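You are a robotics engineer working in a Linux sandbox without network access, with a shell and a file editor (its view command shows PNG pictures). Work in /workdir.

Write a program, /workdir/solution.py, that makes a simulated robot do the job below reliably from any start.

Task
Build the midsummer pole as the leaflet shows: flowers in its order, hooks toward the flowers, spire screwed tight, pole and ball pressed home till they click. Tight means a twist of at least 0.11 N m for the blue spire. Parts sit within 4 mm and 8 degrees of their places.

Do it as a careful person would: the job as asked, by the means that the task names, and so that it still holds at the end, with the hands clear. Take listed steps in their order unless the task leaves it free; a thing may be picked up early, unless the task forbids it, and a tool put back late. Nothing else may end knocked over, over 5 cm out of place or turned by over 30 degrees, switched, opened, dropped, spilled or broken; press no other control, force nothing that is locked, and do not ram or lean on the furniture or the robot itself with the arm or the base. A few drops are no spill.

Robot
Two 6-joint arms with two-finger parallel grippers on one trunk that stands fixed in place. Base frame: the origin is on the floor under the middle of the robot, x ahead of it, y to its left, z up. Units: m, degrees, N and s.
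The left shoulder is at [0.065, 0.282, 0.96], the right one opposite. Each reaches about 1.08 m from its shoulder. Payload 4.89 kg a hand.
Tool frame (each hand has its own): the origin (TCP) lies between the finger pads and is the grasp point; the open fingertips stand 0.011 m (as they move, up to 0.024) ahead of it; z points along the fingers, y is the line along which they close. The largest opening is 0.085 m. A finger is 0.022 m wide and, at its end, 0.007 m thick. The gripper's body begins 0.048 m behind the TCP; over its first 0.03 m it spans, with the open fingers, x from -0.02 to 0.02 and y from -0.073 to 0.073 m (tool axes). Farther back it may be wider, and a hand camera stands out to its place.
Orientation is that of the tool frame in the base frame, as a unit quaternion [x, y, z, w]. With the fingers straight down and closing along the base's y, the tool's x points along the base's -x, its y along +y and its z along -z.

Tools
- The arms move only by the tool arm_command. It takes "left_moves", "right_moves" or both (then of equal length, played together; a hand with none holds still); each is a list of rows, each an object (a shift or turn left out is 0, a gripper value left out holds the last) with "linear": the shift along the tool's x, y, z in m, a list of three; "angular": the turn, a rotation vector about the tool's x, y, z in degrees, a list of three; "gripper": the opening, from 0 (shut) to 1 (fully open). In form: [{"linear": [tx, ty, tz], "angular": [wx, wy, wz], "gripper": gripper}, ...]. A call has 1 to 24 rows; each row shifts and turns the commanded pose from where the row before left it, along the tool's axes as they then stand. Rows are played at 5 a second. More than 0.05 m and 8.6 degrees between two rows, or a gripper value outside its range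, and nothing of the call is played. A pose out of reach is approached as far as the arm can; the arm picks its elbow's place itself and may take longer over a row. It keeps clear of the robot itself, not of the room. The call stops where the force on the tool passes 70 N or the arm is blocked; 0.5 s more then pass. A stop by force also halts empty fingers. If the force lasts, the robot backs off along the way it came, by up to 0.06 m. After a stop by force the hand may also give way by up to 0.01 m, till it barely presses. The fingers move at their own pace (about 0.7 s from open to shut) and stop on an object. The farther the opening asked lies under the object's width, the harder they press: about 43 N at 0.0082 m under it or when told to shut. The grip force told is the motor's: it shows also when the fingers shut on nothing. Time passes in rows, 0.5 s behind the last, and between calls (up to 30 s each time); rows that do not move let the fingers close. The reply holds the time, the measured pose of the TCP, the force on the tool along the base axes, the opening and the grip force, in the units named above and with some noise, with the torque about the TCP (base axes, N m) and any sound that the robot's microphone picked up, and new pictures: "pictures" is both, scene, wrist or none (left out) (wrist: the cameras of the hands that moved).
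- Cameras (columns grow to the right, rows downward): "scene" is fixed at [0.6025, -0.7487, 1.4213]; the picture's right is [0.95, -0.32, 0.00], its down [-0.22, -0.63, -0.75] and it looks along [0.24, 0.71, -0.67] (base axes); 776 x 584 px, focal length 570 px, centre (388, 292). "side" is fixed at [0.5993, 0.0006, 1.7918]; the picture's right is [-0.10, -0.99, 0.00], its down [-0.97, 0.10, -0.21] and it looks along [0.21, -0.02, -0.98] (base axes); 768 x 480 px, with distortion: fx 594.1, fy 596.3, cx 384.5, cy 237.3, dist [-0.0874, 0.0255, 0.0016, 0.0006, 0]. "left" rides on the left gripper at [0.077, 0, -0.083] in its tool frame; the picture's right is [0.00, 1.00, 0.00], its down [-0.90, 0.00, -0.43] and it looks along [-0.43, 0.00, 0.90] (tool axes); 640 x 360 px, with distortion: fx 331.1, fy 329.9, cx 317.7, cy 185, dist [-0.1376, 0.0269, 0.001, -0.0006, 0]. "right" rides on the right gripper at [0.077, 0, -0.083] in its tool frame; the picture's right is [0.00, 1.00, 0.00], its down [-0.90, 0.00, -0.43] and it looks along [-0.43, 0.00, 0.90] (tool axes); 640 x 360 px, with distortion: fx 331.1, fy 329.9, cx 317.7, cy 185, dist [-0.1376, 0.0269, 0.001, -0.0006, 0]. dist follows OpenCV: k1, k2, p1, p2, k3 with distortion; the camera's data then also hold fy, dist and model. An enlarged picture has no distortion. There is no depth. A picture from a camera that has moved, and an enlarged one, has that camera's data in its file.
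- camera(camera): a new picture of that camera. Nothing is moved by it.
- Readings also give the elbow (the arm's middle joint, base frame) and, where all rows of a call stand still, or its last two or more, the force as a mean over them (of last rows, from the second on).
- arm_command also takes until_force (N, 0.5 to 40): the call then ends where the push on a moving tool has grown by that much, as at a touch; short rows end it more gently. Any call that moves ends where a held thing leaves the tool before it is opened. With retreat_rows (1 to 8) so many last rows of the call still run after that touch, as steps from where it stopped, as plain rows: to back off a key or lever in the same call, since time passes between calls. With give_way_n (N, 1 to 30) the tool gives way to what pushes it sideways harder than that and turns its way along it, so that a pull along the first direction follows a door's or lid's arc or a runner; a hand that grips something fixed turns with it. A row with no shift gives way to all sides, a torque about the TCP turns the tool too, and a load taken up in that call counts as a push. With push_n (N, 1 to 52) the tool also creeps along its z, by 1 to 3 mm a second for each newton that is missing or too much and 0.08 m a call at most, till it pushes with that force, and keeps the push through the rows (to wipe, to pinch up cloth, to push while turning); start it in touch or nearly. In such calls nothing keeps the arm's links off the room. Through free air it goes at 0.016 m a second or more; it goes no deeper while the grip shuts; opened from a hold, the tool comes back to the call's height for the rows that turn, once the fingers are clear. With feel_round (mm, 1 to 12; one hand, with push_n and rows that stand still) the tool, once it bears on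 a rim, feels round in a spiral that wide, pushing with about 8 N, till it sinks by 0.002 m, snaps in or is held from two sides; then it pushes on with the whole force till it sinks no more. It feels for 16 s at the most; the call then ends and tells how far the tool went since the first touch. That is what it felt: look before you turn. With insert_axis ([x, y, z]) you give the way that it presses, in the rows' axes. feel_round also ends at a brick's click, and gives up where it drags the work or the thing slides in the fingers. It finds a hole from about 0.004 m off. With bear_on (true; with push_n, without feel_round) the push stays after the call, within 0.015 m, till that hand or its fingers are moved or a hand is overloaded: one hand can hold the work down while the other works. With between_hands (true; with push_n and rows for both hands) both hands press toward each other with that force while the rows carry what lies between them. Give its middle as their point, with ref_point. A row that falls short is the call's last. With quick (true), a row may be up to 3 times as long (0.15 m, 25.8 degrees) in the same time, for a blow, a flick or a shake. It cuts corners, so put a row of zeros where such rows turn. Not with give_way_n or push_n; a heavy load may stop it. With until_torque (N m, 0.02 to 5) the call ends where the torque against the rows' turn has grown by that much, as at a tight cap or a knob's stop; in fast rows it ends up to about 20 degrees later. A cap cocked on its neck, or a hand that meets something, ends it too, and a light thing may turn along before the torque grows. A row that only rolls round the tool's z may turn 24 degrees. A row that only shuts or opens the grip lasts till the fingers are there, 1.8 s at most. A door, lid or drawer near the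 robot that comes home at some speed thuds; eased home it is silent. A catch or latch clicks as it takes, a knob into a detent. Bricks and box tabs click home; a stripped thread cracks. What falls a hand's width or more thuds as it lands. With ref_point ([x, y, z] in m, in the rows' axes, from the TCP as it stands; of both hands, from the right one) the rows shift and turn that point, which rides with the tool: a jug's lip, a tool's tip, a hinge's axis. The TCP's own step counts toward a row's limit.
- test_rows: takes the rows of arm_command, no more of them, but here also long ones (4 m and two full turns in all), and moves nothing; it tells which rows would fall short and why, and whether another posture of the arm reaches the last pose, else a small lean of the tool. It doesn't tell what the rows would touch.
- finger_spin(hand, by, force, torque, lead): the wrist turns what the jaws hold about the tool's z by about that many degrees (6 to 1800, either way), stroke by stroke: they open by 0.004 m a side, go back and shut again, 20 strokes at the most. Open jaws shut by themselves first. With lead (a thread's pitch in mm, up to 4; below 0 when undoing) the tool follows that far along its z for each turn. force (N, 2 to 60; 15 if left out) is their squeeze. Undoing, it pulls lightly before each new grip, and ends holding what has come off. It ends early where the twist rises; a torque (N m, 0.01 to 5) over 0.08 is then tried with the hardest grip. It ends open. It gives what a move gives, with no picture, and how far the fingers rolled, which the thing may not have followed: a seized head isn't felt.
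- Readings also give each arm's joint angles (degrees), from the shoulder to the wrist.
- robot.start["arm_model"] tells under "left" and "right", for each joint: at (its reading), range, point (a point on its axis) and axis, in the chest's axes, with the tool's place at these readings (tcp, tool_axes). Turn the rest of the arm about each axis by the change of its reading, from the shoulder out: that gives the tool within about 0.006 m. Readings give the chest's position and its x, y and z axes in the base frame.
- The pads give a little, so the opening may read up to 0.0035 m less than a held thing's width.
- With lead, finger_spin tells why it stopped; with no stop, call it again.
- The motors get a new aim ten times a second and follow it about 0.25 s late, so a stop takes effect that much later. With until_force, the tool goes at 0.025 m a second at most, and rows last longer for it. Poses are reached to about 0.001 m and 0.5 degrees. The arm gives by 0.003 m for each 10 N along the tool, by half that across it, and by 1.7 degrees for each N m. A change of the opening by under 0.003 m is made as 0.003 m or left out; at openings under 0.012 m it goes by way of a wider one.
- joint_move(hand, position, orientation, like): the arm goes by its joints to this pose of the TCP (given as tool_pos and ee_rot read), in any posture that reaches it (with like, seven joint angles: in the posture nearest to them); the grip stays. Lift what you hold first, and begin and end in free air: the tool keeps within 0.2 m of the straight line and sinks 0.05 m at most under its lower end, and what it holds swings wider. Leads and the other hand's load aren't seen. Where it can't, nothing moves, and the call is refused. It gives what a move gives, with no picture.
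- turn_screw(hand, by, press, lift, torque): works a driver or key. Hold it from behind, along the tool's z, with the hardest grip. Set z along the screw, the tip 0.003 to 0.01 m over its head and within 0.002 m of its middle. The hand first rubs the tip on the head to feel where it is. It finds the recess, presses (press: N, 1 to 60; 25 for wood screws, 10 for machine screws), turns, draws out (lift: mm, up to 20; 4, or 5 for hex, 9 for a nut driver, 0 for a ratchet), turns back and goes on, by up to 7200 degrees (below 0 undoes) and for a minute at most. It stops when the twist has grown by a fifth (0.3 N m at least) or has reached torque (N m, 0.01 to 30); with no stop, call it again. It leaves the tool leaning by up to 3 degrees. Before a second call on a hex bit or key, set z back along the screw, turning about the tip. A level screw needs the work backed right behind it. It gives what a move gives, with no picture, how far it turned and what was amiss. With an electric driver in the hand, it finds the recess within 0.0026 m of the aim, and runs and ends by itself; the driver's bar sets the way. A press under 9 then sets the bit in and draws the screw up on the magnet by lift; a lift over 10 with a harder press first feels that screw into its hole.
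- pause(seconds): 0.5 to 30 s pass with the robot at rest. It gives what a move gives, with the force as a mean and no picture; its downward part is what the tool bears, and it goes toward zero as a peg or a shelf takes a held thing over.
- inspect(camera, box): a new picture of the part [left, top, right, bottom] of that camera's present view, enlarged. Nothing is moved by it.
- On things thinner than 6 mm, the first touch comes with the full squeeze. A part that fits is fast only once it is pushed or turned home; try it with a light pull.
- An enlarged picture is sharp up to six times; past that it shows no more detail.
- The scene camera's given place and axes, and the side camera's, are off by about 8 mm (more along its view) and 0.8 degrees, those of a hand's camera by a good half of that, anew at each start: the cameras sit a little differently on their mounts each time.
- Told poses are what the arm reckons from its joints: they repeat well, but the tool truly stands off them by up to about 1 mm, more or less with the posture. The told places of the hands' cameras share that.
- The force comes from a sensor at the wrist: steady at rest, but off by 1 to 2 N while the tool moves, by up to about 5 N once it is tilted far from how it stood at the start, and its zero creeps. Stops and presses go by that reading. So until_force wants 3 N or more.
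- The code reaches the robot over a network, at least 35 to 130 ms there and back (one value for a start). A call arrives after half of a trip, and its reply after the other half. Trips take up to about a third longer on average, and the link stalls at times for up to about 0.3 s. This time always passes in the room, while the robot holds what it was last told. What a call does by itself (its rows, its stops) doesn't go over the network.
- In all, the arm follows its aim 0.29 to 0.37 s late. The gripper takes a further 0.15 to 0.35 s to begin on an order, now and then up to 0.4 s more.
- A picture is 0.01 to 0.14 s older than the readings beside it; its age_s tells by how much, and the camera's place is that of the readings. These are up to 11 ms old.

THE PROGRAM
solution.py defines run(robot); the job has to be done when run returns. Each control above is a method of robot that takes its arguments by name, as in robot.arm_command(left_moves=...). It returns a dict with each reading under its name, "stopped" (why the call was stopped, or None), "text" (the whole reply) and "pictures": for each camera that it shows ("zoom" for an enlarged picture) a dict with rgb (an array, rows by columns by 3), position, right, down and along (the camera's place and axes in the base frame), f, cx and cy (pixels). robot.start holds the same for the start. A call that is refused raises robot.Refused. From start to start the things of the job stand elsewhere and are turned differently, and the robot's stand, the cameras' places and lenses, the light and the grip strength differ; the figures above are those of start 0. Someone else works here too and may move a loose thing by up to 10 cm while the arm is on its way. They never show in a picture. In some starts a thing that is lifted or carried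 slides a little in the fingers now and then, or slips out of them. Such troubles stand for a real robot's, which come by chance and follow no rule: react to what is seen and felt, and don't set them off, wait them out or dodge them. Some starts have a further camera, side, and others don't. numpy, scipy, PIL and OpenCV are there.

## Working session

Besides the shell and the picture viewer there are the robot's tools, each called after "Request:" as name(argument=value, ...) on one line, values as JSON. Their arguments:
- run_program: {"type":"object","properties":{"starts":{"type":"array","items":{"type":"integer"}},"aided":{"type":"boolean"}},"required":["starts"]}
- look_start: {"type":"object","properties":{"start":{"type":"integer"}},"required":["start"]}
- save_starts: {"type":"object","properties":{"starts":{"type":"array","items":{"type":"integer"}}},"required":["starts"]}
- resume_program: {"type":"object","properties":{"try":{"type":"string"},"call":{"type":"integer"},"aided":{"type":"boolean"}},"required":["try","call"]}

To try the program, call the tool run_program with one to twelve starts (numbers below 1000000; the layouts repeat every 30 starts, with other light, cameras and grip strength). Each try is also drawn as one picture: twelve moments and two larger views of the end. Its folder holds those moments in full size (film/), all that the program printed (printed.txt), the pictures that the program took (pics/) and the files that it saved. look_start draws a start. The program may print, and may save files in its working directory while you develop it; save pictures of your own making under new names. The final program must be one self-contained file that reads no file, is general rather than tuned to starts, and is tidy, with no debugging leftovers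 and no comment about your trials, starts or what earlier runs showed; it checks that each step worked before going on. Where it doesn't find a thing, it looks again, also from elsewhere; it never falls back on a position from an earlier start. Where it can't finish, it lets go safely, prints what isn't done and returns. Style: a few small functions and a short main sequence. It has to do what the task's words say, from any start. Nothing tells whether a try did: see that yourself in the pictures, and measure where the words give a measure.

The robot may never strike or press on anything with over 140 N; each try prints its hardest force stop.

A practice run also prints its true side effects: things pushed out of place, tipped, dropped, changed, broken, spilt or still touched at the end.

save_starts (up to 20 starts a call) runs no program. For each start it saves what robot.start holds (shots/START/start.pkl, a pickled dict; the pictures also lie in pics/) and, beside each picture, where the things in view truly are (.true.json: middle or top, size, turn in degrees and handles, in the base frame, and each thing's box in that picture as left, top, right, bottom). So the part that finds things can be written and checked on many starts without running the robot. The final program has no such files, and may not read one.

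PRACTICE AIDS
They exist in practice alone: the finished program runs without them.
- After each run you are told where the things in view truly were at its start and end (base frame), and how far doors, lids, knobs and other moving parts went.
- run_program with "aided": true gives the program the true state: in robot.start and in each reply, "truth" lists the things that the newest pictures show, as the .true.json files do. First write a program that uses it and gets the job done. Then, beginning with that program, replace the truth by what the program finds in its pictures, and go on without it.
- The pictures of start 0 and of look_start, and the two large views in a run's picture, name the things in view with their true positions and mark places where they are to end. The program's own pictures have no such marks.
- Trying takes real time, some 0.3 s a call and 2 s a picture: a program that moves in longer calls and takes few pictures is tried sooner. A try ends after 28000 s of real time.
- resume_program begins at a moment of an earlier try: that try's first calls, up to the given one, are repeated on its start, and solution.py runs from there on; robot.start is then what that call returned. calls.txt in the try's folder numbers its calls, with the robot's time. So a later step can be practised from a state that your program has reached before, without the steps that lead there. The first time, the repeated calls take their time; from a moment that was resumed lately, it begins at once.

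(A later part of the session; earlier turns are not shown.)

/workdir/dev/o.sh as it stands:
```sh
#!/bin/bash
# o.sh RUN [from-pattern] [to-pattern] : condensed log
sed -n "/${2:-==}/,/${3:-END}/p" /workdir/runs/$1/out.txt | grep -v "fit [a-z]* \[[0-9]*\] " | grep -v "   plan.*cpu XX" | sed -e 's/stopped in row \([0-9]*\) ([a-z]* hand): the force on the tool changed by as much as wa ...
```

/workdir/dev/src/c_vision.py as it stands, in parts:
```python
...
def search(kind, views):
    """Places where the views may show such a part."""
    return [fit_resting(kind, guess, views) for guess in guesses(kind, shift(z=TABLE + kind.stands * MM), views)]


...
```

Request:
run_program(starts=[8,9,10,11,12,13,14,15,16,17,18,19])

```text
start 8: the program ran to its end; ended at 459 s after 237 calls; force stops 0; side effects: none; picture: runs/025_start8/film.png
truly, at the start (base frame, m): pole foot middle [0.885, -0.045, 0.752], turned -97.0 degrees; long crossbar middle [0.721, -0.341, 0.747], turned -79.0 degrees; large wreath middle [0.701, 0.388, 0.771], turned -93.0 degrees; large wreath middle [0.697, 0.316, 0.771], turned -93.0 degrees; short crossbar middle [0.828, -0.27, 0.747], turned -79.0 degrees; small wreath middle [0.694, 0.244, 0.766], turned -93.0 degrees; small wreath middle [0.69, 0.172, 0.766], turned -93.0 degrees; pole sleeve middle [0.832, -0.436, 0.763], turned -85.0 degrees; white flower middle [0.828, 0.156, 0.775], turned -100.0 degrees; blue flower middle [0.9, 0.232, 0.775], turned -100.0 degrees; yellow flower middle [0.858, 0.327, 0.775], turned -100.0 degrees; pink flower middle [0.89, 0.174, 0.775], turned -100.0 degrees; red flower middle [0.838, 0.213, 0.775], turned -100.0 degrees; purple flower middle [0.848, 0.27, 0.775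], turned -100.0 degrees; orange flower middle [0.91, 0.289, 0.775], turned -100.0 degrees; little birch middle [0.925, -0.26, 0.796], turned -90.0 degrees
truly, at the end (base frame, m): pole foot middle [0.888, -0.046, 0.752], turned -96.0 degrees; long crossbar middle [0.892, -0.045, 0.915], turned -96.0 degrees; large wreath middle [0.701, 0.388, 0.771], turned -93.0 degrees; large wreath middle [0.697, 0.316, 0.771], turned -93.0 degrees; short crossbar middle [0.828, -0.27, 0.747], turned -79.0 degrees; small wreath middle [0.694, 0.244, 0.766], turned -93.0 degrees; small wreath middle [0.69, 0.172, 0.766], turned -93.0 degrees; pole sleeve middle [0.907, -0.048, 0.945], turned -58.0 degrees; white flower middle [0.854, 0.07, 0.775], turned -97.0 degrees; blue flower middle [0.849, 0.032, 0.775], turned -35.0 degrees; yellow flower middle [0.846, -0.004, 0.775], turned -155.0 degrees; pink flower middle [0.842, -0.04, 0.775], turned -155.0 degrees; red flower middle [0.838, -0.077, 0.775], turned -157.0 degrees; purple flower middle [0.834, -0.114, 0.775], turned -157.0 degrees; orange flower middle [0.83, -0.151, 0.775], turned -156.0 degrees; little birch middle [0.938, 0.055, 0.796], turned -66.0 degrees
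Trying again: no room to take the short bar.
Trying again: no room to take the short bar.
Trying again: no room to take the short bar.
Trying again: no room to take the short bar.
Stopped: the short bar could not be mounted. Not done: short bar, spire, ball, large left wreath, large right wreath, small left wreath, small right wreath

start 9: the program ran to its end; ended at 879 s after 472 calls; force stops 0; side effects: none; picture: runs/025_start9/film.png
truly, at the start (base frame, m): pole foot middle [0.856, -0.053, 0.752], turned -95.0 degrees; long crossbar middle [0.689, -0.322, 0.747], turned -83.0 degrees; large wreath middle [0.659, 0.274, 0.771], turned -90.0 degrees; large wreath middle [0.659, 0.202, 0.771], turned -90.0 degrees; short crossbar middle [0.824, -0.285, 0.747], turned -73.0 degrees; small wreath middle [0.66, 0.13, 0.766], turned -90.0 degrees; small wreath middle [0.66, 0.058, 0.766], turned -90.0 degrees; pole sleeve middle [0.801, -0.426, 0.763], turned -94.0 degrees; white flower middle [0.892, 0.191, 0.775], turned -83.0 degrees; blue flower middle [0.938, 0.285, 0.775], turned -83.0 degrees; yellow flower middle [0.87, 0.364, 0.775], turned -83.0 degrees; pink flower middle [0.946, 0.227, 0.775], turned -83.0 degrees; red flower middle [0.885, 0.249, 0.775], turned -83.0 degrees; purple flower middle [0.877, 0.306, 0.775], turned -83.0 degrees; orange flower middle [0.931, 0.342, 0.775], turned -83.0 degrees; little birch middle [0.971, -0.254, 0.796], turned -98.0 degrees
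truly, at the end (base frame, m): pole foot middle [0.851, -0.05, 0.752], turned -94.0 degrees; long crossbar middle [0.855, -0.051, 0.915], turned -94.0 degrees; large wreath middle [0.852, 0.041, 0.898], turned -94.0 degrees; large wreath middle [0.839, -0.141, 0.898], turned -94.0 degrees; short crossbar middle [0.856, -0.05, 0.975], turned -95.0 degrees; small wreath middle [0.842, -0.091, 0.963], turned -96.0 degrees; small wreath middle [0.85, -0.008, 0.963], turned -95.0 degrees; pole sleeve middle [0.871, -0.052, 0.945], turned -57.0 degrees; white flower middle [0.814, 0.064, 0.775], turned -94.0 degrees; blue flower middle [0.811, 0.028, 0.775], turned -154.0 degrees; yellow flower middle [0.808, -0.01, 0.775], turned -154.0 degrees; pink flower middle [0.806, -0.046, 0.775], turned -154.0 degrees; red flower middle [0.802, -0.083, 0.775], turned -154.0 degrees; purple flower middle [0.8, -0.121, 0.775], turned -156.0 degrees; orange flower middle [0.796, -0.157, 0.775], turned -155.0 degrees; little birch middle [0.879, -0.159, 0.796], turned -86.0 degrees

start 10: the program ran to its end; ended at 882 s after 487 calls; force stops 0; side effects: none; picture: runs/025_start10/film.png
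truly, at the start (base frame, m): pole foot middle [0.883, -0.071, 0.752], turned -91.0 degrees; long crossbar middle [0.723, -0.321, 0.747], turned -93.0 degrees; large wreath middle [0.74, 0.409, 0.771], turned -86.0 degrees; large wreath middle [0.745, 0.337, 0.771], turned -86.0 degrees; short crossbar middle [0.815, -0.278, 0.747], turned -91.0 degrees; small wreath middle [0.75, 0.266, 0.766], turned -86.0 degrees; small wreath middle [0.755, 0.194, 0.766], turned -86.0 degrees; pole sleeve middle [0.828, -0.401, 0.763], turned -63.0 degrees; white flower middle [0.904, 0.141, 0.775], turned -77.0 degrees; blue flower middle [0.94, 0.239, 0.775], turned -77.0 degrees; yellow flower middle [0.864, 0.311, 0.775], turned -77.0 degrees; pink flower middle [0.954, 0.183, 0.775], turned -77.0 degrees; red flower middle [0.891, 0.198, 0.775], turned -77.0 degrees; purple flower middle [0.877, 0.254, 0.775], turned -77.0 degrees; orange flower middle [0.927, 0.296, 0.775], turned -77.0 degrees; little birch middle [0.93, -0.28, 0.796], turned -70.0 degrees
truly, at the end (base frame, m): pole foot middle [0.916, -0.071, 0.752], turned -106.0 degrees; long crossbar middle [0.92, -0.073, 0.915], turned -107.0 degrees; large wreath middle [0.74, 0.409, 0.771], turned -86.0 degrees; large wreath middle [0.745, 0.337, 0.771], turned -86.0 degrees; short crossbar middle [0.921, -0.071, 0.975], turned -114.0 degrees; small wreath middle [0.75, 0.266, 0.766], turned -86.0 degrees; small wreath middle [0.755, 0.194, 0.766], turned -86.0 degrees; pole sleeve middle [0.934, -0.077, 0.945], turned -52.0 degrees; white flower middle [0.903, 0.048, 0.775], turned -107.0 degrees; blue flower middle [0.893, 0.011, 0.775], turned -165.0 degrees; yellow flower middle [0.882, -0.023, 0.775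], turned -167.0 degrees; pink flower middle [0.871, -0.059, 0.775], turned -166.0 degrees; red flower middle [0.861, -0.093, 0.775], turned -166.0 degrees; purple flower middle [0.85, -0.129, 0.775], turned -166.0 degrees; orange flower middle [0.84, -0.165, 0.775], turned -163.0 degrees; little birch middle [0.983, 0.018, 0.796], turned -73.0 degrees
Trying again: the long bar is not in its place.
Trying again: the spire is not in the hand.
Trying again: the spire is not found.
Trying again: the spire is not found.
Trying again: the spire is not found.
Stopped: the spire could not be mounted. Not done: spire, ball, large left wreath, large right wreath, small left wreath, small right wreath

start 11: the program ran to its end; ended at 928 s after 498 calls; force stops 0; side effects: none; picture: runs/025_start11/film.png
truly, at the start (base frame, m): pole foot middle [0.844, -0.045, 0.752], turned -95.0 degrees; long crossbar middle [0.713, -0.286, 0.747], turned -85.0 degrees; large wreath middle [0.721, 0.363, 0.771], turned -96.0 degrees; large wreath middle [0.713, 0.292, 0.771], turned -96.0 degrees; short crossbar middle [0.94, -0.312, 0.747], turned -96.0 degrees; small wreath middle [0.705, 0.22, 0.766], turned -96.0 degrees; small wreath middle [0.697, 0.149, 0.766], turned -96.0 degrees; pole sleeve middle [0.799, -0.34, 0.763], turned -70.0 degrees; white flower middle [0.912, 0.167, 0.775], turned -74.0 degrees; blue flower middle [0.943, 0.266, 0.775], turned -74.0 degrees; yellow flower middle [0.864, 0.334, 0.775], turned -74.0 degrees; pink flower middle [0.959, 0.21, 0.775], turned -74.0 degrees; red flower middle [0.896, 0.222, 0.775], turned -74.0 degrees; purple flower middle [0.88, 0.278, 0.775], turned -74.0 degrees; orange flower middle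 [0.928, 0.322, 0.775], turned -74.0 degrees; little birch middle [1.052, -0.164, 0.796], turned -88.0 degrees
truly, at the end (base frame, m): pole foot middle [0.846, -0.045, 0.752], turned -97.0 degrees; long crossbar middle [0.85, -0.046, 0.915], turned -97.0 degrees; large wreath middle [0.851, 0.048, 0.898], turned -97.0 degrees; large wreath middle [0.829, -0.136, 0.898], turned -98.0 degrees; short crossbar middle [0.85, -0.045, 0.975], turned -97.0 degrees; small wreath middle [0.835, -0.085, 0.963], turned -98.0 degrees; small wreath middle [0.845, -0.002, 0.963], turned -98.0 degrees; pole sleeve middle [0.864, -0.047, 0.945], turned -59.0 degrees; white flower middle [0.814, 0.071, 0.775], turned -94.0 degrees; blue flower middle [0.808, 0.035, 0.775], turned -154.0 degrees; yellow flower middle [0.804, -0.002, 0.775], turned -156.0 degrees; pink flower middle [0.802, -0.039, 0.775], turned -156.0 degrees; red flower middle [0.796, -0.076, 0.775], turned -157.0 degrees; purple flower middle [0.792, -0.112, 0.775], turned -157.0 degrees; orange flower middle [0.789, -0.149, 0.775], turned -155.0 degrees; little birch middle [0.874, -0.154, 0.796], turned -90.0 degrees

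start 12: the program ran to its end; ended at 419 s after 240 calls; force stops 0; side effects: none; picture: runs/025_start12/film.png
truly, at the start (base frame, m): pole foot middle [0.893, -0.049, 0.752], turned -85.0 degrees; long crossbar middle [0.743, -0.364, 0.747], turned -89.0 degrees; large wreath middle [0.748, 0.382, 0.771], turned -107.0 degrees; large wreath middle [0.727, 0.313, 0.771], turned -107.0 degrees; short crossbar middle [0.894, -0.284, 0.747], turned -93.0 degrees; small wreath middle [0.705, 0.244, 0.766], turned -107.0 degrees; small wreath middle [0.684, 0.176, 0.766], turned -107.0 degrees; pole sleeve middle [0.884, -0.406, 0.763], turned -121.0 degrees; white flower middle [0.859, 0.199, 0.775], turned -81.0 degrees; blue flower middle [0.902, 0.294, 0.775], turned -81.0 degrees; yellow flower middle [0.832, 0.371, 0.775], turned -81.0 degrees; pink flower middle [0.911, 0.236, 0.775], turned -81.0 degrees; red flower middle [0.85, 0.256, 0.775], turned -81.0 degrees; purple flower middle [0.841, 0.313, 0.775], turned -81.0 degrees; orange flower middle [0.893, 0.351, 0.775], turned -81.0 degrees; little birch middle [1.048, -0.175, 0.796], turned -87.0 degrees
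truly, at the end (base frame, m): pole foot middle [0.892, -0.049, 0.752], turned -85.0 degrees; long crossbar middle [0.898, -0.05, 0.915], turned -84.0 degrees; large wreath middle [0.748, 0.382, 0.771], turned -107.0 degrees; large wreath middle [0.727, 0.313, 0.771], turned -107.0 degrees; short crossbar middle [0.894, -0.284, 0.747], turned -93.0 degrees; small wreath middle [0.705, 0.244, 0.766], turned -107.0 degrees; small wreath middle [0.684, 0.176, 0.766], turned -107.0 degrees; pole sleeve middle [0.912, -0.048, 0.945], turned -90.0 degrees; white flower middle [0.837, 0.058, 0.775], turned -86.0 degrees; blue flower middle [0.841, 0.02, 0.775], turned -146.0 degrees; yellow flower middle [0.844, -0.016, 0.775], turned -146.0 degrees; pink flower middle [0.847, -0.054, 0.775], turned -145.0 degrees; red flower middle [0.85, -0.091, 0.775], turned -145.0 degrees; purple flower middle [0.853, -0.127, 0.775], turned -146.0 degrees; orange flower middle [0.856, -0.163, 0.775], turned -147.0 degrees; little birch middle [0.926, 0.057, 0.796], turned -67.0 degrees
Trying again: no room to take the short bar.
Trying again: no room to take the short bar.
Trying again: no room to take the short bar.
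Trying again: no room to take the short bar.
Stopped: the short bar could not be mounted. Not done: short bar, spire, ball, large left wreath, large right wreath, small left wreath, small right wreath

start 13: the program ran to its end; ended at 882 s after 485 calls; force stops 0; side effects: none; picture: runs/025_start13/film.png
truly, at the start (base frame, m): pole foot middle [0.865, -0.068, 0.752], turned -89.0 degrees; long crossbar middle [0.704, -0.329, 0.747], turned -66.0 degrees; large wreath middle [0.681, 0.325, 0.771], turned -78.0 degrees; large wreath middle [0.695, 0.254, 0.771], turned -78.0 degrees; short crossbar middle [0.826, -0.278, 0.747], turned -96.0 degrees; small wreath middle [0.71, 0.183, 0.766], turned -78.0 degrees; small wreath middle [0.724, 0.113, 0.766], turned -78.0 degrees; pole sleeve middle [0.868, -0.441, 0.763], turned -81.0 degrees; white flower middle [0.852, 0.215, 0.775], turned -119.0 degrees; blue flower middle [0.945, 0.262, 0.775], turned -119.0 degrees; yellow flower middle [0.937, 0.366, 0.775], turned -119.0 degrees; pink flower middle [0.917, 0.212, 0.775], turned -119.0 degrees; red flower middle [0.88, 0.265, 0.775], turned -119.0 degrees; purple flower middle [0.909, 0.316, 0.775], turned -119.0 degrees; orange flower middle [0.973, 0.313, 0.775], turned -119.0 degrees; little birch middle [0.949, -0.287, 0.796], turned -84.0 degrees
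truly, at the end (base frame, m): pole foot middle [0.866, -0.053, 0.752], turned -143.0 degrees; long crossbar middle [0.868, -0.057, 0.915], turned -143.0 degrees; large wreath middle [0.681, 0.325, 0.771], turned -78.0 degrees; large wreath middle [0.695, 0.254, 0.771], turned -78.0 degrees; short crossbar middle [0.868, -0.057, 0.975], turned -144.0 degrees; small wreath middle [0.71, 0.183, 0.766], turned -78.0 degrees; small wreath middle [0.724, 0.113, 0.766], turned -78.0 degrees; pole sleeve middle [0.877, -0.069, 0.945], turned -105.0 degrees; white flower middle [0.926, 0.051, 0.775], turned 158.0 degrees; blue flower middle [0.896, 0.028, 0.775], turned 95.0 degrees; yellow flower middle [0.867, 0.005, 0.775], turned 95.0 degrees; pink flower middle [0.838, -0.017, 0.775], turned 96.0 degrees; red flower middle [0.809, -0.039, 0.775], turned 96.0 degrees; purple flower middle [0.779, -0.061, 0.775], turned 96.0 degrees; orange flower middle [0.749, -0.084, 0.775], turned 96.0 degrees; little birch middle [0.97, -0.021, 0.796], turned -122.0 degrees
Trying again: the pole is not where it was.
Trying again: the spire is not found.
Trying again: the spire is not found.
Trying again: the spire is not found.
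Stopped: the spire could not be mounted. Not done: spire, ball, large left wreath, large right wreath, small left wreath, small right wreath

start 14: the program ran to its end; ended at 535 s after 300 calls; force stops 0; side effects: none; picture: runs/025_start14/film.png
truly, at the start (base frame, m): pole foot middle [0.882, -0.032, 0.752], turned -86.0 degrees; long crossbar middle [0.671, -0.323, 0.747], turned -98.0 degrees; large wreath middle [0.729, 0.38, 0.771], turned -73.0 degrees; large wreath middle [0.75, 0.311, 0.771], turned -73.0 degrees; short crossbar middle [0.797, -0.312, 0.747], turned -91.0 degrees; small wreath middle [0.771, 0.242, 0.766], turned -73.0 degrees; small wreath middle [0.793, 0.173, 0.766], turned -73.0 degrees; pole sleeve middle [0.777, -0.437, 0.763], turned -73.0 degrees; white flower middle [0.899, 0.169, 0.775], turned -87.0 degrees; blue flower middle [0.952, 0.26, 0.775], turned -87.0 degrees; yellow flower middle [0.889, 0.343, 0.775], turned -87.0 degrees; pink flower middle [0.956, 0.202, 0.775], turned -87.0 degrees; red flower middle [0.896, 0.227, 0.775], turned -87.0 degrees; purple flower middle [0.892, 0.285, 0.775], turned -87.0 degrees; orange flower middle [0.949, 0.317, 0.775], turned -87.0 degrees; little birch middle [0.927, -0.237, 0.796], turned -77.0 degrees
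truly, at the end (base frame, m): pole foot middle [0.882, -0.032, 0.752], turned -86.0 degrees; long crossbar middle [0.887, -0.031, 0.915], turned -86.0 degrees; large wreath middle [0.729, 0.38, 0.771], turned -73.0 degrees; large wreath middle [0.75, 0.311, 0.771], turned -73.0 degrees; short crossbar middle [0.797, -0.312, 0.747], turned -91.0 degrees; small wreath middle [0.771, 0.242, 0.766], turned -73.0 degrees; small wreath middle [0.793, 0.173, 0.766], turned -73.0 degrees; pole sleeve middle [0.888, -0.184, 0.751], turned 91.0 degrees; white flower middle [0.829, 0.075, 0.775], turned -87.0 degrees; blue flower middle [0.832, 0.038, 0.775], turned -147.0 degrees; yellow flower middle [0.833, 0.002, 0.775], turned -147.0 degrees; pink flower middle [0.836, -0.035, 0.775], turned -145.0 degrees; red flower middle [0.839, -0.072, 0.775], turned -147.0 degrees; purple flower middle [0.841, -0.109, 0.775], turned -146.0 degrees; orange flower middle [0.844, -0.146, 0.775], turned -147.0 degrees; little birch middle [0.929, -0.134, 0.796], turned -73.0 degrees
Trying again: the right arm was stopped on its way.
Trying again: the sleeve is not found.
Trying again: the sleeve is not found.
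Trying again: the sleeve is not found.
Stopped: the sleeve could not be mounted. Not done: sleeve, short bar, spire, ball, large left wreath, large right wreath, small left wreath, small right wreath

start 15: the program ran to its end; ended at 846 s after 480 calls; force stops 0; side effects: none; picture: runs/025_start15/film.png
truly, at the start (base frame, m): pole foot middle [0.852, -0.045, 0.752], turned -90.0 degrees; long crossbar middle [0.656, -0.297, 0.747], turned -91.0 degrees; large wreath middle [0.737, 0.361, 0.771], turned -94.0 degrees; large wreath middle [0.732, 0.29, 0.771], turned -94.0 degrees; short crossbar middle [0.875, -0.258, 0.747], turned -106.0 degrees; small wreath middle [0.726, 0.218, 0.766], turned -94.0 degrees; small wreath middle [0.721, 0.146, 0.766], turned -94.0 degrees; pole sleeve middle [0.789, -0.376, 0.763], turned -65.0 degrees; white flower middle [0.872, 0.185, 0.775], turned -107.0 degrees; blue flower middle [0.954, 0.251, 0.775], turned -107.0 degrees; yellow flower middle [0.924, 0.351, 0.775], turned -107.0 degrees; pink flower middle [0.936, 0.195, 0.775], turned -107.0 degrees; red flower middle [0.89, 0.24, 0.775], turned -107.0 degrees; purple flower middle [0.907, 0.296, 0.775], turned -107.0 degrees; orange flower middle [0.971, 0.306, 0.775], turned -107.0 degrees; little birch middle [0.993, -0.198, 0.796], turned -67.0 degrees
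truly, at the end (base frame, m): pole foot middle [0.861, -0.025, 0.752], turned -176.0 degrees; long crossbar middle [0.862, -0.029, 0.915], turned -178.0 degrees; large wreath middle [0.737, 0.361, 0.771], turned -94.0 degrees; large wreath middle [0.732, 0.29, 0.771], turned -94.0 degrees; short crossbar middle [0.862, -0.029, 0.975], turned -178.0 degrees; small wreath middle [0.726, 0.218, 0.766], turned -94.0 degrees; small wreath middle [0.721, 0.146, 0.766], turned -94.0 degrees; pole sleeve middle [0.862, -0.044, 0.945], turned -138.0 degrees; white flower middle [0.969, 0.028, 0.775], turned 163.0 degrees; blue flower middle [0.932, 0.026, 0.775], turned 62.0 degrees; yellow flower middle [0.895, 0.024, 0.775], turned 64.0 degrees; pink flower middle [0.858, 0.021, 0.775], turned 123.0 degrees; red flower middle [0.821, 0.019, 0.775], turned 123.0 degrees; purple flower middle [0.785, 0.017, 0.775], turned 63.0 degrees; orange flower middle [0.748, 0.014, 0.775], turned 60.0 degrees; little birch middle [0.97, -0.054, 0.796], turned -122.0 degrees
Trying again: the pole is not where it was.
Trying again: the spire is not found.
Trying again: the spire is not found.
Trying again: the spire is not found.
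Stopped: the spire could not be mounted. Not done: spire, ball, large left wreath, large right wreath, small left wreath, small right wreath

start 16: the program ran to its end; ended at 421 s after 231 calls; force stops 0; side effects: none; picture: runs/025_start16/film.png
truly, at the start (base frame, m): pole foot middle [0.86, -0.053, 0.752], turned -88.0 degrees; long crossbar middle [0.714, -0.346, 0.747], turned -112.0 degrees; large wreath middle [0.761, 0.412, 0.771], turned -89.0 degrees; large wreath middle [0.762, 0.34, 0.771], turned -89.0 degrees; short crossbar middle [0.861, -0.3, 0.747], turned -88.0 degrees; small wreath middle [0.764, 0.268, 0.766], turned -89.0 degrees; small wreath middle [0.766, 0.196, 0.766], turned -89.0 degrees; pole sleeve middle [0.838, -0.431, 0.763], turned -71.0 degrees; white flower middle [0.898, 0.159, 0.775], turned -79.0 degrees; blue flower middle [0.938, 0.256, 0.775], turned -79.0 degrees; yellow flower middle [0.864, 0.33, 0.775], turned -79.0 degrees; pink flower middle [0.949, 0.199, 0.775], turned -79.0 degrees; red flower middle [0.887, 0.216, 0.775], turned -79.0 degrees; purple flower middle [0.875, 0.273, 0.775], turned -79.0 degrees; orange flower middle [0.927, 0.313, 0.775], turned -79.0 degrees; little birch middle [0.954, -0.274, 0.796], turned -91.0 degrees
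truly, at the end (base frame, m): pole foot middle [0.86, -0.053, 0.752], turned -88.0 degrees; long crossbar middle [0.865, -0.053, 0.915], turned -87.0 degrees; large wreath middle [0.761, 0.412, 0.771], turned -89.0 degrees; large wreath middle [0.762, 0.34, 0.771], turned -89.0 degrees; short crossbar middle [0.861, -0.3, 0.747], turned -88.0 degrees; small wreath middle [0.764, 0.268, 0.766], turned -89.0 degrees; small wreath middle [0.766, 0.196, 0.766], turned -89.0 degrees; pole sleeve middle [0.88, -0.052, 0.945], turned -41.0 degrees; white flower middle [0.811, 0.056, 0.775], turned -88.0 degrees; blue flower middle [0.812, 0.02, 0.775], turned -151.0 degrees; yellow flower middle [0.812, -0.017, 0.775], turned -150.0 degrees; pink flower middle [0.814, -0.054, 0.775], turned -149.0 degrees; red flower middle [0.815, -0.091, 0.775], turned -150.0 degrees; purple flower middle [0.815, -0.128, 0.775], turned -149.0 degrees; orange flower middle [0.817, -0.165, 0.775], turned -152.0 degrees; little birch middle [0.894, 0.051, 0.796], turned -75.0 degrees
Trying again: no room to take the short bar.
Trying again: no room to take the short bar.
Trying again: no room to take the short bar.
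Trying again: no room to take the short bar.
Stopped: the short bar could not be mounted. Not done: short bar, spire, ball, large left wreath, large right wreath, small left wreath, small right wreath

start 17: the program ran to its end; ended at 526 s after 301 calls; force stops 0; side effects: none; picture: runs/025_start17/film.png
truly, at the start (base frame, m): pole foot middle [0.887, -0.06, 0.752], turned -87.0 degrees; long crossbar middle [0.722, -0.327, 0.747], turned -72.0 degrees; large wreath middle [0.774, 0.373, 0.771], turned -87.0 degrees; large wreath middle [0.778, 0.301, 0.771], turned -87.0 degrees; short crossbar middle [0.835, -0.317, 0.747], turned -93.0 degrees; small wreath middle [0.781, 0.229, 0.766], turned -87.0 degrees; small wreath middle [0.784, 0.157, 0.766], turned -87.0 degrees; pole sleeve middle [0.827, -0.41, 0.763], turned -76.0 degrees; white flower middle [0.877, 0.14, 0.775], turned -95.0 degrees; blue flower middle [0.942, 0.221, 0.775], turned -95.0 degrees; yellow flower middle [0.892, 0.313, 0.775], turned -95.0 degrees; pink flower middle [0.937, 0.164, 0.775], turned -95.0 degrees; red flower middle [0.882, 0.197, 0.775], turned -95.0 degrees; purple flower middle [0.887, 0.255, 0.775], turned -95.0 degrees; orange flower middle [0.947, 0.279, 0.775], turned -95.0 degrees; little birch middle [0.969, -0.277, 0.796], turned -100.0 degrees
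truly, at the end (base frame, m): pole foot middle [0.887, -0.06, 0.752], turned -87.0 degrees; long crossbar middle [0.892, -0.061, 0.915], turned -85.0 degrees; large wreath middle [0.774, 0.373, 0.771], turned -87.0 degrees; large wreath middle [0.778, 0.301, 0.771], turned -87.0 degrees; short crossbar middle [0.834, -0.317, 0.747], turned -93.0 degrees; small wreath middle [0.781, 0.229, 0.766], turned -87.0 degrees; small wreath middle [0.784, 0.157, 0.766], turned -87.0 degrees; pole sleeve middle [0.893, -0.258, 0.751], turned -86.0 degrees; white flower middle [0.834, 0.048, 0.775], turned -86.0 degrees; blue flower middle [0.837, 0.01, 0.775], turned -148.0 degrees; yellow flower middle [0.839, -0.026, 0.775], turned -147.0 degrees; pink flower middle [0.842, -0.063, 0.775], turned -147.0 degrees; red flower middle [0.844, -0.101, 0.775], turned -148.0 degrees; purple flower middle [0.846, -0.137, 0.775], turned -145.0 degrees; orange flower middle [0.848, -0.174, 0.775], turned -148.0 degrees; little birch middle [0.921, 0.046, 0.796], turned -81.0 degrees
Trying again: the right arm was stopped on its way.
Trying again: the sleeve is not found.
Trying again: the sleeve is not found.
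Trying again: the sleeve is not found.
Stopped: the sleeve could not be mounted. Not done: sleeve, short bar, spire, ball, large left wreath, large right wreath, small left wreath, small right wreath

start 18: the program ran to its end; ended at 915 s after 502 calls; force stops 0; side effects: none; picture: runs/025_start18/film.png
truly, at the start (base frame, m): pole foot middle [0.851, -0.05, 0.752], turned -86.0 degrees; long crossbar middle [0.702, -0.333, 0.747], turned -101.0 degrees; large wreath middle [0.67, 0.367, 0.771], turned -85.0 degrees; large wreath middle [0.676, 0.296, 0.771], turned -85.0 degrees; short crossbar middle [0.797, -0.287, 0.747], turned -94.0 degrees; small wreath middle [0.682, 0.224, 0.766], turned -85.0 degrees; small wreath middle [0.688, 0.152, 0.766], turned -85.0 degrees; pole sleeve middle [0.777, -0.436, 0.763], turned -89.0 degrees; white flower middle [0.853, 0.201, 0.775], turned -105.0 degrees; blue flower middle [0.931, 0.271, 0.775], turned -105.0 degrees; yellow flower middle [0.897, 0.37, 0.775], turned -105.0 degrees; pink flower middle [0.916, 0.215, 0.775], turned -105.0 degrees; red flower middle [0.868, 0.257, 0.775], turned -105.0 degrees; purple flower middle [0.882, 0.313, 0.775], turned -105.0 degrees; orange flower middle [0.946, 0.327, 0.775], turned -105.0 degrees; little birch middle [0.991, -0.283, 0.796], turned -115.0 degrees
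truly, at the end (base frame, m): pole foot middle [0.844, -0.047, 0.752], turned -93.0 degrees; long crossbar middle [0.848, -0.048, 0.915], turned -92.0 degrees; large wreath middle [0.842, 0.044, 0.898], turned -92.0 degrees; large wreath middle [0.835, -0.139, 0.898], turned -92.0 degrees; short crossbar middle [0.848, -0.048, 0.975], turned -93.0 degrees; small wreath middle [0.837, -0.089, 0.964], turned -93.0 degrees; small wreath middle [0.84, -0.005, 0.963], turned -91.0 degrees; pole sleeve middle [0.863, -0.048, 0.945], turned -52.0 degrees; white flower middle [0.803, 0.066, 0.775], turned -92.0 degrees; blue flower middle [0.801, 0.029, 0.775], turned -153.0 degrees; yellow flower middle [0.8, -0.008, 0.775], turned 147.0 degrees; pink flower middle [0.798, -0.046, 0.775], turned -152.0 degrees; red flower middle [0.796, -0.082, 0.775], turned -154.0 degrees; purple flower middle [0.795, -0.119, 0.775], turned 146.0 degrees; orange flower middle [0.793, -0.156, 0.775], turned 147.0 degrees; little birch middle [0.877, -0.152, 0.796], turned -118.0 degrees
Trying again: the short bar is not in the hand.

start 19: the program ran to its end; ended at 868 s after 496 calls; force stops 0; side effects: none; picture: runs/025_start19/film.png
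truly, at the start (base frame, m): pole foot middle [0.889, -0.049, 0.752], turned -101.0 degrees; long crossbar middle [0.741, -0.31, 0.747], turned -91.0 degrees; large wreath middle [0.738, 0.4, 0.771], turned -95.0 degrees; large wreath middle [0.732, 0.328, 0.771], turned -95.0 degrees; short crossbar middle [0.863, -0.28, 0.747], turned -82.0 degrees; small wreath middle [0.726, 0.256, 0.766], turned -95.0 degrees; small wreath middle [0.719, 0.185, 0.766], turned -95.0 degrees; pole sleeve middle [0.811, -0.396, 0.763], turned -78.0 degrees; white flower middle [0.835, 0.141, 0.775], turned -90.0 degrees; blue flower middle [0.892, 0.228, 0.775], turned -90.0 degrees; yellow flower middle [0.834, 0.315, 0.775], turned -90.0 degrees; pink flower middle [0.893, 0.17, 0.775], turned -90.0 degrees; red flower middle [0.834, 0.199, 0.775], turned -90.0 degrees; purple flower middle [0.834, 0.257, 0.775], turned -90.0 degrees; orange flower middle [0.892, 0.286, 0.775], turned -90.0 degrees; little birch middle [0.969, -0.279, 0.796], turned -85.0 degrees
truly, at the end (base frame, m): pole foot middle [0.889, -0.044, 0.752], turned -153.0 degrees; long crossbar middle [0.891, -0.049, 0.915], turned -153.0 degrees; large wreath middle [0.738, 0.4, 0.771], turned -95.0 degrees; large wreath middle [0.732, 0.328, 0.771], turned -95.0 degrees; short crossbar middle [0.891, -0.049, 0.975], turned -154.0 degrees; small wreath middle [0.726, 0.256, 0.766], turned -95.0 degrees; small wreath middle [0.719, 0.185, 0.766], turned -95.0 degrees; pole sleeve middle [0.897, -0.062, 0.945], turned -102.0 degrees; white flower middle [0.968, 0.047, 0.775], turned -152.0 degrees; blue flower middle [0.934, 0.03, 0.775], turned -94.0 degrees; yellow flower middle [0.902, 0.013, 0.775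], turned 146.0 degrees; pink flower middle [0.869, -0.004, 0.775], turned 147.0 degrees; red flower middle [0.836, -0.02, 0.775], turned 145.0 degrees; purple flower middle [0.803, -0.037, 0.775], turned 147.0 degrees; orange flower middle [0.77, -0.053, 0.775], turned 145.0 degrees; little birch middle [0.996, -0.031, 0.796], turned -119.0 degrees
Trying again: the blue flower is not in its place.
Trying again: the pole is not where it was.
Trying again: the spire is not found.
Trying again: the spire is not found.
Trying again: the spire is not found.
Stopped: the spire could not be mounted. Not done: spire, ball, large left wreath, large right wreath, small left wreath, small right wreath
```

```bash
cd /workdir; tail -qn1 runs/025_start*/out.txt; for s in 14 17; do dev/o.sh 025_start$s "== sleeve" "not found" | grep -v "recognise\|look<" | cut -c1-170 | head -24; done
```

```text
END t=881.5 real=1795
END t=927.8 real=1966
END t=418.7 real=719
END t=881.5 real=1802
END t=535.4 real=950
END t=845.5 real=1807
END t=421.2 real=739
END t=525.6 real=964
END t=915.0 real=1864
END t=867.8 real=1858
END t=459.2 real=823
END t=879.3 real=1847
== sleeve after call 215 t=384.5
 plan right -15/35 > 20/35 cpu 0.2
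 216 t=390.7 r travel<pick n=24 p=[ 736.1 -426.6 835.3] F=[-0.6 -1. 1.2] Tz=0.16 o=36.7
 rest [217] [-1.1 0.3 -0. ] [ 0. -0. 0.] 0.86 [92]
 plan right -15/35 > 20/35 cpu 0.2
 218 t=392.3 r pick<mount n=3 p=[ 735. -426.6 835.6] F=[-0.8 -1.1 0.8] Tz=0.17 o=36.7
 219 t=395.6 r pick<mount n=3 p=[ 768.3 -435.2 786.7] F=[-0.8 -0.3 1.1] Tz=0.11 o=36.7
 220 t=397.2 r set_fingers<pick n=1 p=[ 768.3 -435.2 786.7] F=[-0.6 -0.3 1.2] Tz=0.1 o=22.2
 221 t=398.5 r withdraw<pick n=3 p=[ 768.1 -435.1 831.8] F=[-0.8 -0.2 0.4] Tz=0.07 o=22.2
 222 t=401.8 l travel<align n=13 p=[ 580.4 360.3 1060.2] F=[-0.8 0.5 -0.3] Tz=-0.02 o=35.5
 223 t=404.6 r travel<align n=17 p=[ 846.2 -185.4 1047. ] F=[-0.2 -0.7 0.8] Tz=0.11 o=0.0 heard: thud STOP10: the held thing left the tool
! mishap: the right arm was stopped on its way
 224 t=406.1 r set_fingers<let_go n=1 p=[ 846.2 -185.9 1047. ] F=[-0.4 -0.6 0.9] Tz=0.09 o=32.8
 225 t=407.6 r let_go n=4 p=[ 812. -189.9 1095.9] F=[-0.2 -0.3 0.2] Tz=0.07 o=32.8
 226 t=409.8 l travel<look n=7 p=[ 734.1 335.9 1048.4] F=[0.4 0.9 0.2] Tz=-0.03 o=35.5
 228 t=412.8 l travel<look n=11 p=[ 819.5 230.2 1043.8] F=[0.2 0.8 0.2] Tz=-0.02 o=35.5
 230 t=414.9 l travel<look n=6 p=[ 723.6 160.5 1079.7] F=[ 0.7 -0.3 -0.7] Tz=0.0 o=35.5
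 232 t=417.9 r travel<look n=11 p=[ 734. -415.5 1049.7] F=[-0.1 0.5 -0.6] Tz=0.0 o=32.8
 234 t=420.7 r travel<look n=10 p=[ 819.6 -308.7 1042.8] F=[-0.7 -0.6 -0.3] Tz=0.05 o=32.8
 236 t=422.8 r travel<look n=6 p=[ 723.7 -239.9 1080.4] F=[-0.1 0. -0.5] Tz=-0.04 o=32.8
 238 t=428.5 l travel<look n=6 p=[ 673.1 32.8 1079.4] F=[0. 0.4 0.2] Tz=-0.01 o=35.5
 240 t=432.0 l travel<look n=13 p=[ 737.4 379.8 1037.3] F=[-0.4 0.1 -0.4] Tz=0.03 o=35.5
 242 t=435.2 l travel<look n=12 p=[ 813.7 164. 1020.6] F=[-0.5 1.1 0. ] Tz=0.01 o=35.5
 244 t=437.3 r travel<look n=6 p=[ 673.9 -111.9 1080.4] F=[ 0. -0.3 -0.7] Tz=-0.01 o=32.8
== sleeve after call 216 t=373.5
 plan right -15/35 > 21/35 cpu 0.2
 217 t=379.3 r travel<pick n=23 p=[ 784. -399.5 835.6] F=[-0.5 -2.6 2.4] Tz=0.21 o=36.7
 rest [218] [0.9 0.7 0. ] [ 0. 0. -0.] 0.88 [88]
 plan right -15/35 > 21/35 cpu 0.2
 219 t=381.0 r pick<mount n=3 p=[ 784.5 -398.1 835.5] F=[ 0. -3. 2.6] Tz=0.22 o=36.7
 220 t=384.3 r pick<mount n=4 p=[ 818.5 -406.8 786.2] F=[-1.4 -2.5 2.7] Tz=0.25 o=36.7
 221 t=385.6 r set_fingers<pick n=1 p=[ 818.5 -406.8 786.2] F=[-0.8 -2.6 3.5] Tz=0.24 o=22.1
 222 t=386.8 r withdraw<pick n=3 p=[ 818.6 -406.7 832.1] F=[-1. -2.9 2.2] Tz=0.24 o=22.1
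 223 t=390.3 l travel<align n=14 p=[ 580.2 360.3 1059.8] F=[ 1.1 0.2 -0.8] Tz=0.0 o=35.9
 224 t=392.7 r travel<align n=16 p=[ 862.3 -215.1 1033.1] F=[-0.3 -2.4 2.2] Tz=0.18 o=0.0 heard: thud STOP9: the held thing left the tool
! mishap: the right arm was stopped on its way
 225 t=393.9 r set_fingers<let_go n=1 p=[ 862.1 -214.9 1033.5] F=[-0.5 -2. 2.6] Tz=0.15 o=32.8
 226 t=395.2 r let_go n=3 p=[ 827.5 -217.7 1081.8] F=[-0.2 -2.1 2.4] Tz=0.16 o=32.8
 227 t=397.3 l travel<look n=7 p=[ 734. 335.3 1048.6] F=[ 0.7 0.4 -0.4] Tz=0.01 o=35.9
 229 t=400.3 l travel<look n=10 p=[ 820.6 229.1 1044.4] F=[ 0.7 0.5 -0.5] Tz=0.01 o=35.9
 231 t=402.2 l travel<look n=6 p=[ 722.7 159.2 1079.5] F=[0.5 0.6 0.3] Tz=0.02 o=35.9
 233 t=405.2 r travel<look n=11 p=[ 735.3 -415.8 1049.7] F=[ 0.7 -0.7 -0.3] Tz=0.02 o=32.8
 235 t=408.2 r travel<look n=11 p=[ 820. -311.5 1043.3] F=[-0.2 -1.1 0.1] Tz=0.02 o=32.8
 237 t=410.2 r travel<look n=6 p=[ 723.7 -239.8 1079.7] F=[ 1.9 -0.5 -1. ] Tz=-0.01 o=32.8
 239 t=416.9 l travel<look n=6 p=[ 674.8 31.3 1080.9] F=[0.2 0.5 0. ] Tz=0.0 o=35.9
 241 t=420.4 l travel<look n=13 p=[ 738.1 378.2 1037.3] F=[ 0.5 -0.1 -0.9] Tz=0.02 o=35.9
 243 t=423.6 l travel<look n=12 p=[ 813.1 163.9 1022.1] F=[0.4 0.9 0.3] Tz=-0.02 o=35.9
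 245 t=425.6 r travel<look n=6 p=[ 674.8 -113.1 1079.3] F=[ 1.7 0. -0.5] Tz=0.03 o=32.8
```

```bash
cd /workdir; cat > dev/held.py <<'E'
import sys,re,glob
# in-hand deviations that are large, per run
for d in sorted(glob.glob(f'/workdir/runs/{sys.argv[1]}_start*'),key=lambda d:int(d.split('start')[1])):
    part=''; o=[]
    for l in open(d+'/out.txt'):
        if l.startswith('=='): part=l[3:].split(' after')[0]
        m=re.search(r'vs guess \[(.*?)\] \[(.*?)\] (held|free) ([\d.]+)',l)
        if m:
            t=[float(x) for x in m[1].split()]; r=[float(x) for x in m[2].split()]
            if (m[3]=='held' and (max(map(abs,t))>3.2 or max(map(abs,r[:2]))>3.5)) or (m[3]=='free' and (max(map(abs,t))>2 or max(map(abs,r[:2]))>3.5 or ('flower' not in part and abs(r[2])>4))) or float(m[4])<.4: o.append(f"{part}:{m[3][0]} {[round(x) for x in t]} {[round(x) for x in r]} {m[4]}".replace(', ',' '))
        if l.startswith('! mishap') and 'not found' not in l and 'no room' not in l: o.append('!'+l[10:].strip())
        if 'feel' in l or 'went since' in l: o.append(f'{part}:feel')
        if 'thud' in l: o.append(f'{part}:THUD')
    print(d.split('/')[-1],'; '.join(o))
E
python dev/held.py 025
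```

```text
025_start8 blue flower:f [-1 -2 0] [-1 0 0] 0.54; left birch:h [4 1 -1] [0 0 0] 0.49; sleeve:feel; sleeve:f [3 0 -1] [0 0 0] 0.55; !the short bar could not be mounted
025_start9 spire:f [-5 2 0] [0 1 0] 0.80
025_start10 long bar:f [0 0 1] [0 2 -8] 0.66; !the long bar is not in its place; long bar:feel; !the spire is not in the hand; !the spire could not be mounted
025_start11 yellow flower:feel; spire:feel; spire:f [-1 0 -1] [0 4 0] 0.73
025_start12 !the short bar could not be mounted
025_start13 right birch:feel; !the pole is not where it was; !the spire could not be mounted
025_start14 sleeve:THUD; !the right arm was stopped on its way; !the sleeve could not be mounted
025_start15 left birch:h [0 4 0] [1 1 0] 0.59; spire:feel; !the pole is not where it was; !the spire could not be mounted
025_start16 !the short bar could not be mounted
025_start17 sleeve:THUD; !the right arm was stopped on its way; !the sleeve could not be mounted
025_start18 long bar:feel; !the short bar is not in the hand; spire:feel; spire:f [-11 2 0] [0 1 0] 0.81
025_start19 blue flower:f [2 3 0] [5 -2 0] 0.62; !the blue flower is not in its place; blue flower:h [-2 -4 0] [-3 3 0] 0.68; !the pole is not where it was; !the spire could not be mounted
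```

```bash
cd /workdir; for s in 8 9 10 11 12 13 14 15 16 17 18 19; do echo -n "$s: "; dev/o.sh 025_start$s "== sleeve" "measure vs" | grep "set_fingers<pick\|travel<align\|measure vs" | head -5 | sed -e 's/.*t=\([0-9.]*\) \(.\) .* n=\([0-9]*\) .* o=\([0-9.]*\).*/\1\2 n\3 o\4/' -e 's/.*vs guess//' | tr '\n' '|'; echo; done; dev/o.sh 025_start13 "== spire" "not where" | grep "screw\|twist\|lower" | sed -e 's/p=.*F=/F=/' | awk '{printf "%s %s %s | ", $1, $(NF-1), $NF} END{print ""}' | sed -e 's/Tz=//g' -e 's/o=//g' | cut -c1-3000
```

```text
8: 403.3r n1 o22.1|408.2l n14 o36.7|412.4r n17 o22.1| [ 2.1 0.3 -0.8] [ 0.9 0.2 -0. ] held 0.61 [59 46]|
9: 402.6r n1 o22.2|407.6l n14 o35.9|411.7r n16 o22.2| [-1.3 0.8 0.3] [-0.1 -1.5 -0. ] held 0.65 [64 45]|
10: 432.6r n1 o24.1|437.4l n14 o36.0|441.2r n15 o24.1| [ 0.2 -1.2 -0.6] [-0.1 -0.4 0. ] held 0.60 [63 34]|
11: 405.0r n1 o22.3|409.8l n13 o36.0|413.4r n14 o22.3| [ 1.1 -2.3 0.2] [ 0. -0.1 -0. ] held 0.58 [49 46]|
12: 387.7r n1 o22.1|392.4l n14 o35.6|396.4r n16 o22.1| [0.9 0.6 0.1] [ 0.4 -0. -0. ] held 0.67 [65 39]|
13: 429.7r n1 o22.1|434.6l n14 o36.7|438.6r n16 o22.1| [ 0.3 -1.2 -0.4] [ 0.3 0. -0. ] held 0.61 [61 40]|
14: 397.2r n1 o22.2|401.8l n13 o35.5|404.6r n17 o0.0|
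15: 398.7r n1 o22.4|403.3l n13 o36.7|407.1r n15 o22.1| [ 0.7 1.2 -1.2] [ 0.2 0.3 -0. ] held 0.63 [59 47]|
16: 389.7r n1 o23.5|394.3l n13 o36.1|398.2r n16 o23.5| [ 0.6 -0.7 0.3] [ 0.5 -0.7 0. ] held 0.59 [59 42]|
17: 385.6r n1 o22.1|390.3l n14 o35.9|392.7r n16 o0.0|
18: 405.4r n1 o22.5|410.0l n13 o35.5|414.1r n17 o22.5| [2.3 0.2 0.1] [-0.7 -0.5 0. ] held 0.69 [65 46]|
19: 424.0r n1 o22.3|428.7l n14 o36.1|432.7r n16 o22.1| [-0.9 -1.2 0.8] [-0.3 0.6 -0. ] held 0.60 [56 47]|
273 0.03 28.0 | 274 28.0 FSTOP12 | 275 -0.03 36.7 | 276 0.04 36.7 | 277 0.06 36.7 | 278 0.07 36.7 | 279 0.02 36.7 | 280 0.07 36.7 | 281 -0.02 36.7 | 282 0.01 36.7 | 283 -0.05 36.7 | 284 -0.07 36.7 | 285 -0.11 36.7 | 286 0.08 36.7 | 287 0.09 27.7 | 288 0.07 27.7 | 289 0.1 27.7 | 290 -0.01 27.7 | 291 0.06 27.7 | 292 -0.02 27.7 | 293 -0.02 27.7 | 294 -0.03 27.7 | 295 -0.07 27.7 | 296 -0.09 27.7 | 297 -0.09 37.5 | 298 0.11 37.5 | 299 0.09 28.0 | 300 0.04 28.0 | 301 0.08 28.0 | 302 0.03 27.7 | 303 0.04 27.7 | 304 -0.03 27.7 | 305 -0.03 27.7 | 306 -0.05 27.7 | 307 -0.02 27.7 | 308 0.0 36.7 | 309 0.04 36.7 | 310 0.05 26.9 | 311 0.03 26.9 | 312 0.03 26.9 | 313 -0.03 26.9 | 314 0.0 26.9 | 315 -0.01 26.9 | 316 -0.08 26.9 | 317 -0.03 26.9 | 318 -0.06 26.9 | 319 -0.05 37.2 | 320 0.04 37.2 | 321 0.03 27.7 | 322 0.05 27.7 | 323 0.03 27.7 | 324 0.02 27.7 | 325 -0.02 27.7 | 326 -0.03 27.7 | 327 -0.04 27.7 | 328 0.01 27.7 | 329 -0.05 27.7 | 330 -0.06 27.7 | 331 -0.1 37.5 | 332 0.05 37.5 | 333 -0.02 27.7 | 334 0.08 27.7 | 335 0.03 27.7 | 336 -0.01 27.7 | 337 0.02 27.7 | 338 0.0 27.7 | 339 -0.04 27.7 | 340 -0.02 27.7 | 341 -0.07 27.7 | 342 -0.08 36.4 | 343 0.07 36.4 | 344 0.01 26.9 | 345 0.05 26.9 | 346 0.05 26.9 | 347 0.02 26.9 | 348 -0.01 26.9 | 349 -0.03 26.9 | 350 -0.01 26.9 | 351 0.0 26.9 | 352 -0.05 26.9 | 353 -0.06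 37.2 | 354 0.07 37.2 | 355 0.05 27.7 | 356 0.07 27.7 | 357 0.06 27.7 | 358 0.07 27.7 | 359 -0.01 27.7 | 360 0.03 27.7 | 361 -0.01 27.7 | 362 -0.04 27.7 | 363 -0.05 27.7 | 364 -0.04 37.5 | 365 0.03 37.5 | 366 0.02 27.7 | 367 0.04 27.7 | 368 0.05 27.7 | 369 -0.03 27.7 | 370 -0.04 27.7 | 371 -0.01 27.7 | 372 -0.01 27.7 | 373 -0.01 27.7 | 374 -0.08 27.7 | 375 -0.08 37.5 | 376 0.07 37.5 | 377 0.07 27.7 | 378 0.05 27.7 | 379 0.03 27.7 | 380 0.04 27.2 | 381 0.01 27.2 | 382 0.0 27.2 | 383 -0.06 27.2 | 384 -0.06 26.9 | 385 0.02 26.9 | 386 -0.05 37.5 | 387 0.04 37.5 | 388 0.04 28.0 | 389 0.13 28.0 | 390 0.25 28.0 | 391 0.26 28.0 | 392 0.12 27.7 | 393 0.0 26.9 | 394 0.1 26.9 | 395 0.17 26.9 | 396 0.04 26.9 | 397 -0.06 26.9 | 398 -0.04 26.9 | 399 0.02 26.9 | 400 -0.03 37.5 | 401 0.05 37.5 | 402 0.07 27.7 | 403 0.05 27.7 | 404 0.31 26.9 | 405 0.02 37.2 | 
```

```bash
cd /workdir; dev/o.sh 024_start3 "== spire" "== ball" | grep "screw" | sed -e 's/: the torque.*//' | awk '{n=$5; for(i=1;i<=NF;i++){if($i~/^Tz/)t=substr($i,4); if($i~/^o=/)o=substr($i,3)}; s=($NF~/STOP/)?$NF:""; printf "%s%s %s%s| ", (o>32?"o":"c"), substr(n,3), t, s} END{print ""}' | cut -c1-2200; for s in 9 10 11 15 18 19; do echo "-- $s $(grep -A1 '== spire' runs/025_start$s/out.txt | tail -1)"; dev/o.sh 025_start$s "== spire" "let_go" | grep "screw\|twist" | awk '{for(i=1;i<=NF;i++){if($i~/^Tz/)t=substr($i,4); if($i~/^o=/)o=substr($i,3)}; a[NR]=(o>32?"o":(o<20?"X":"")) int(t*100)} END{for(i=1;i<=22&&i<=NR;i++)printf "%s ",a[i]; printf " ... "; for(i=(NR>58?NR-36:23);i<=NR;i++) printf "%s ",a[i]; print "n="NR}'; done
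```

```text
o13 0.04| o1 0.12| o2 0.1| c1 0.05| c24 0.11| o1 0.09| o10 0.16| c1 0.05| c24 0.06STOP20| o1 0.04| o6 0.05| c1 0.07| c3 0.02| c3 0.01| c3 0.06| c3 0.14| c3 0.09| c3 0.1| c3 0.13| c3 0.09| c3 0.15| o1 0.1| o10 0.14| c1 0.1| c24 -0.02STOP22| o1 0.04| o7 -0.02| c1 -0.02| c3 0.01| c3 0.05| c3 0.08| c3 0.1| c3 0.17| c3 0.1| c3 0.15| c3 0.1| c3 0.19| o1 0.17| o10 0.09| c1 0.1| c24 0.07STOP24| o1 0.14| o10 0.01| c1 -0.04| c3 0.02| c3 0.03| c3 0.06| c3 0.07| c3 0.07| c3 0.09| c3 0.09| c3 0.05| c3 0.16| o1 0.18| o10 0.14| c1 0.12| c24 0.06STOP22| o1 0.09| o8 0.03| c1 -0.03| c3 0.0| c3 0.02| c3 0.05| c3 0.02| c3 0.09| c3 0.1| c3 0.16| c3 0.07| c3 0.15| o1 0.16| o10 0.09| c1 0.09| c24 0.14STOP24| o1 0.15| o10 0.03| c1 0.04| c3 0.07| c3 0.09| c3 0.1| c3 0.03| c3 0.06| c3 0.12| c3 0.14| c3 0.12| c3 0.14| o1 0.14| o10 0.09| c1 0.09| c24 0.09STOP23| o1 0.14| o7 0.0| c1 0.01| c3 -0.02| c3 0.08| c3 0.09| c3 0.07| c3 0.09| c3 0.1| c3 0.19| c3 0.09| c3 0.12| o1 0.11| o10 0.1| c1 0.04| c24 -0.14STOP16| o1 -0.05| o3 -0.02| c1 -0.05| c3 0.14| c3 0.13| c3 0.18| c3 0.2| c3 0.27| 
-- 9    plan right 15/33 > 71/33 cpu 0.1
o3 o17 o22 o18 o15 o11 o12 o14 o16 o20 o23 o23 20 19 17 16 13 15 16 20 20 o26  ... 14 16 19 27 26 o20 o20 18 21 17 19 15 14 14 21 23 27 o24 o19 20 23 19 14 15 13 21 26 28 o26 o20 17 30 25 22 26 38 o14 n=120
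-- 10    plan right 15/33 > 74/33 cpu 0.1
o-4 o-2 o-8 o-5 o-1 o5 o5 o6 o7 o6 o5 o-6 -3 -3 -4 4 5 9 12 12 7 o5  ... 4 o1 o-8 -6 -1 -2 0 3 7 6 6 6 o3 o-7 -8 -3 -2 -2 10 5 10 6 5 o8 o-9 -7 -1 0 1 4 2 6 2 2 o2 o-11 X-4 n=134
-- 11    plan right 15/33 > 71/33 cpu 0.1
o5 o9 o9 o8 o10 o4 o0 o-1 o-6 o-6 o-4 o11 8 13 12 11 6 -8 -4 -5 -2 o-7  ... -10 -9 -3 o-6 o8 1 8 4 4 -5 -9 -6 -11 -2 o-7 o5 3 5 8 2 -2 -9 -8 -12 -4 o-10 o7 5 7 6 7 8 7 18 16 22 o-11 n=144
-- 15    plan right 15/33 > 75/33 cpu 0.1
o2 o-12 o-14 o-14 o-14 o-24 o-22 o-24 o-22 o-22 o-17 o-8 -10 -14 -23 -22 -25 -28 -26 -22 -19 o-14  ... -19 -25 -19 -18 o-15 o-8 -11 -7 -14 -18 -16 -19 -22 -17 -15 o-21 o-7 -10 -1 -6 -5 2 3 -2 -10 -12 -18 -24 -26 -26 -19 -14 o-13 o-6 -7 23 o-10 n=132
-- 18    plan right 15/33 > 80/33 cpu 0.1
o-6 o-1 o-2 o-7 o-7 o-13 o-14 o-9 o-8 o-10 o-7 o-3 -1 -2 -6 -11 -10 -8 -5 -7 2 o-5  ... -1 -2 -3 o-6 o-2 -6 -2 -10 -9 -11 -7 -1 -1 -4 -1 o-3 o-5 -9 -5 -10 -9 -9 -10 -4 -1 -3 4 o-2 o2 -2 4 4 2 7 -3 13 o-9 n=125
-- 19    plan right 15/33 > 66/33 cpu 0.1
o6 o0 o6 o2 o0 o-3 o-6 o-4 o-7 o-2 o-1 o3 4 3 -4 -5 -3 -6 -4 -6 1 o-4  ... o-7 o5 2 0 -2 -8 -4 -5 -7 -4 2 o-7 o3 3 1 2 1 9 6 10 6 5 -7 -11 -7 -3 o-6 o6 3 5 10 15 16 17 17 22 o-8 n=135
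```

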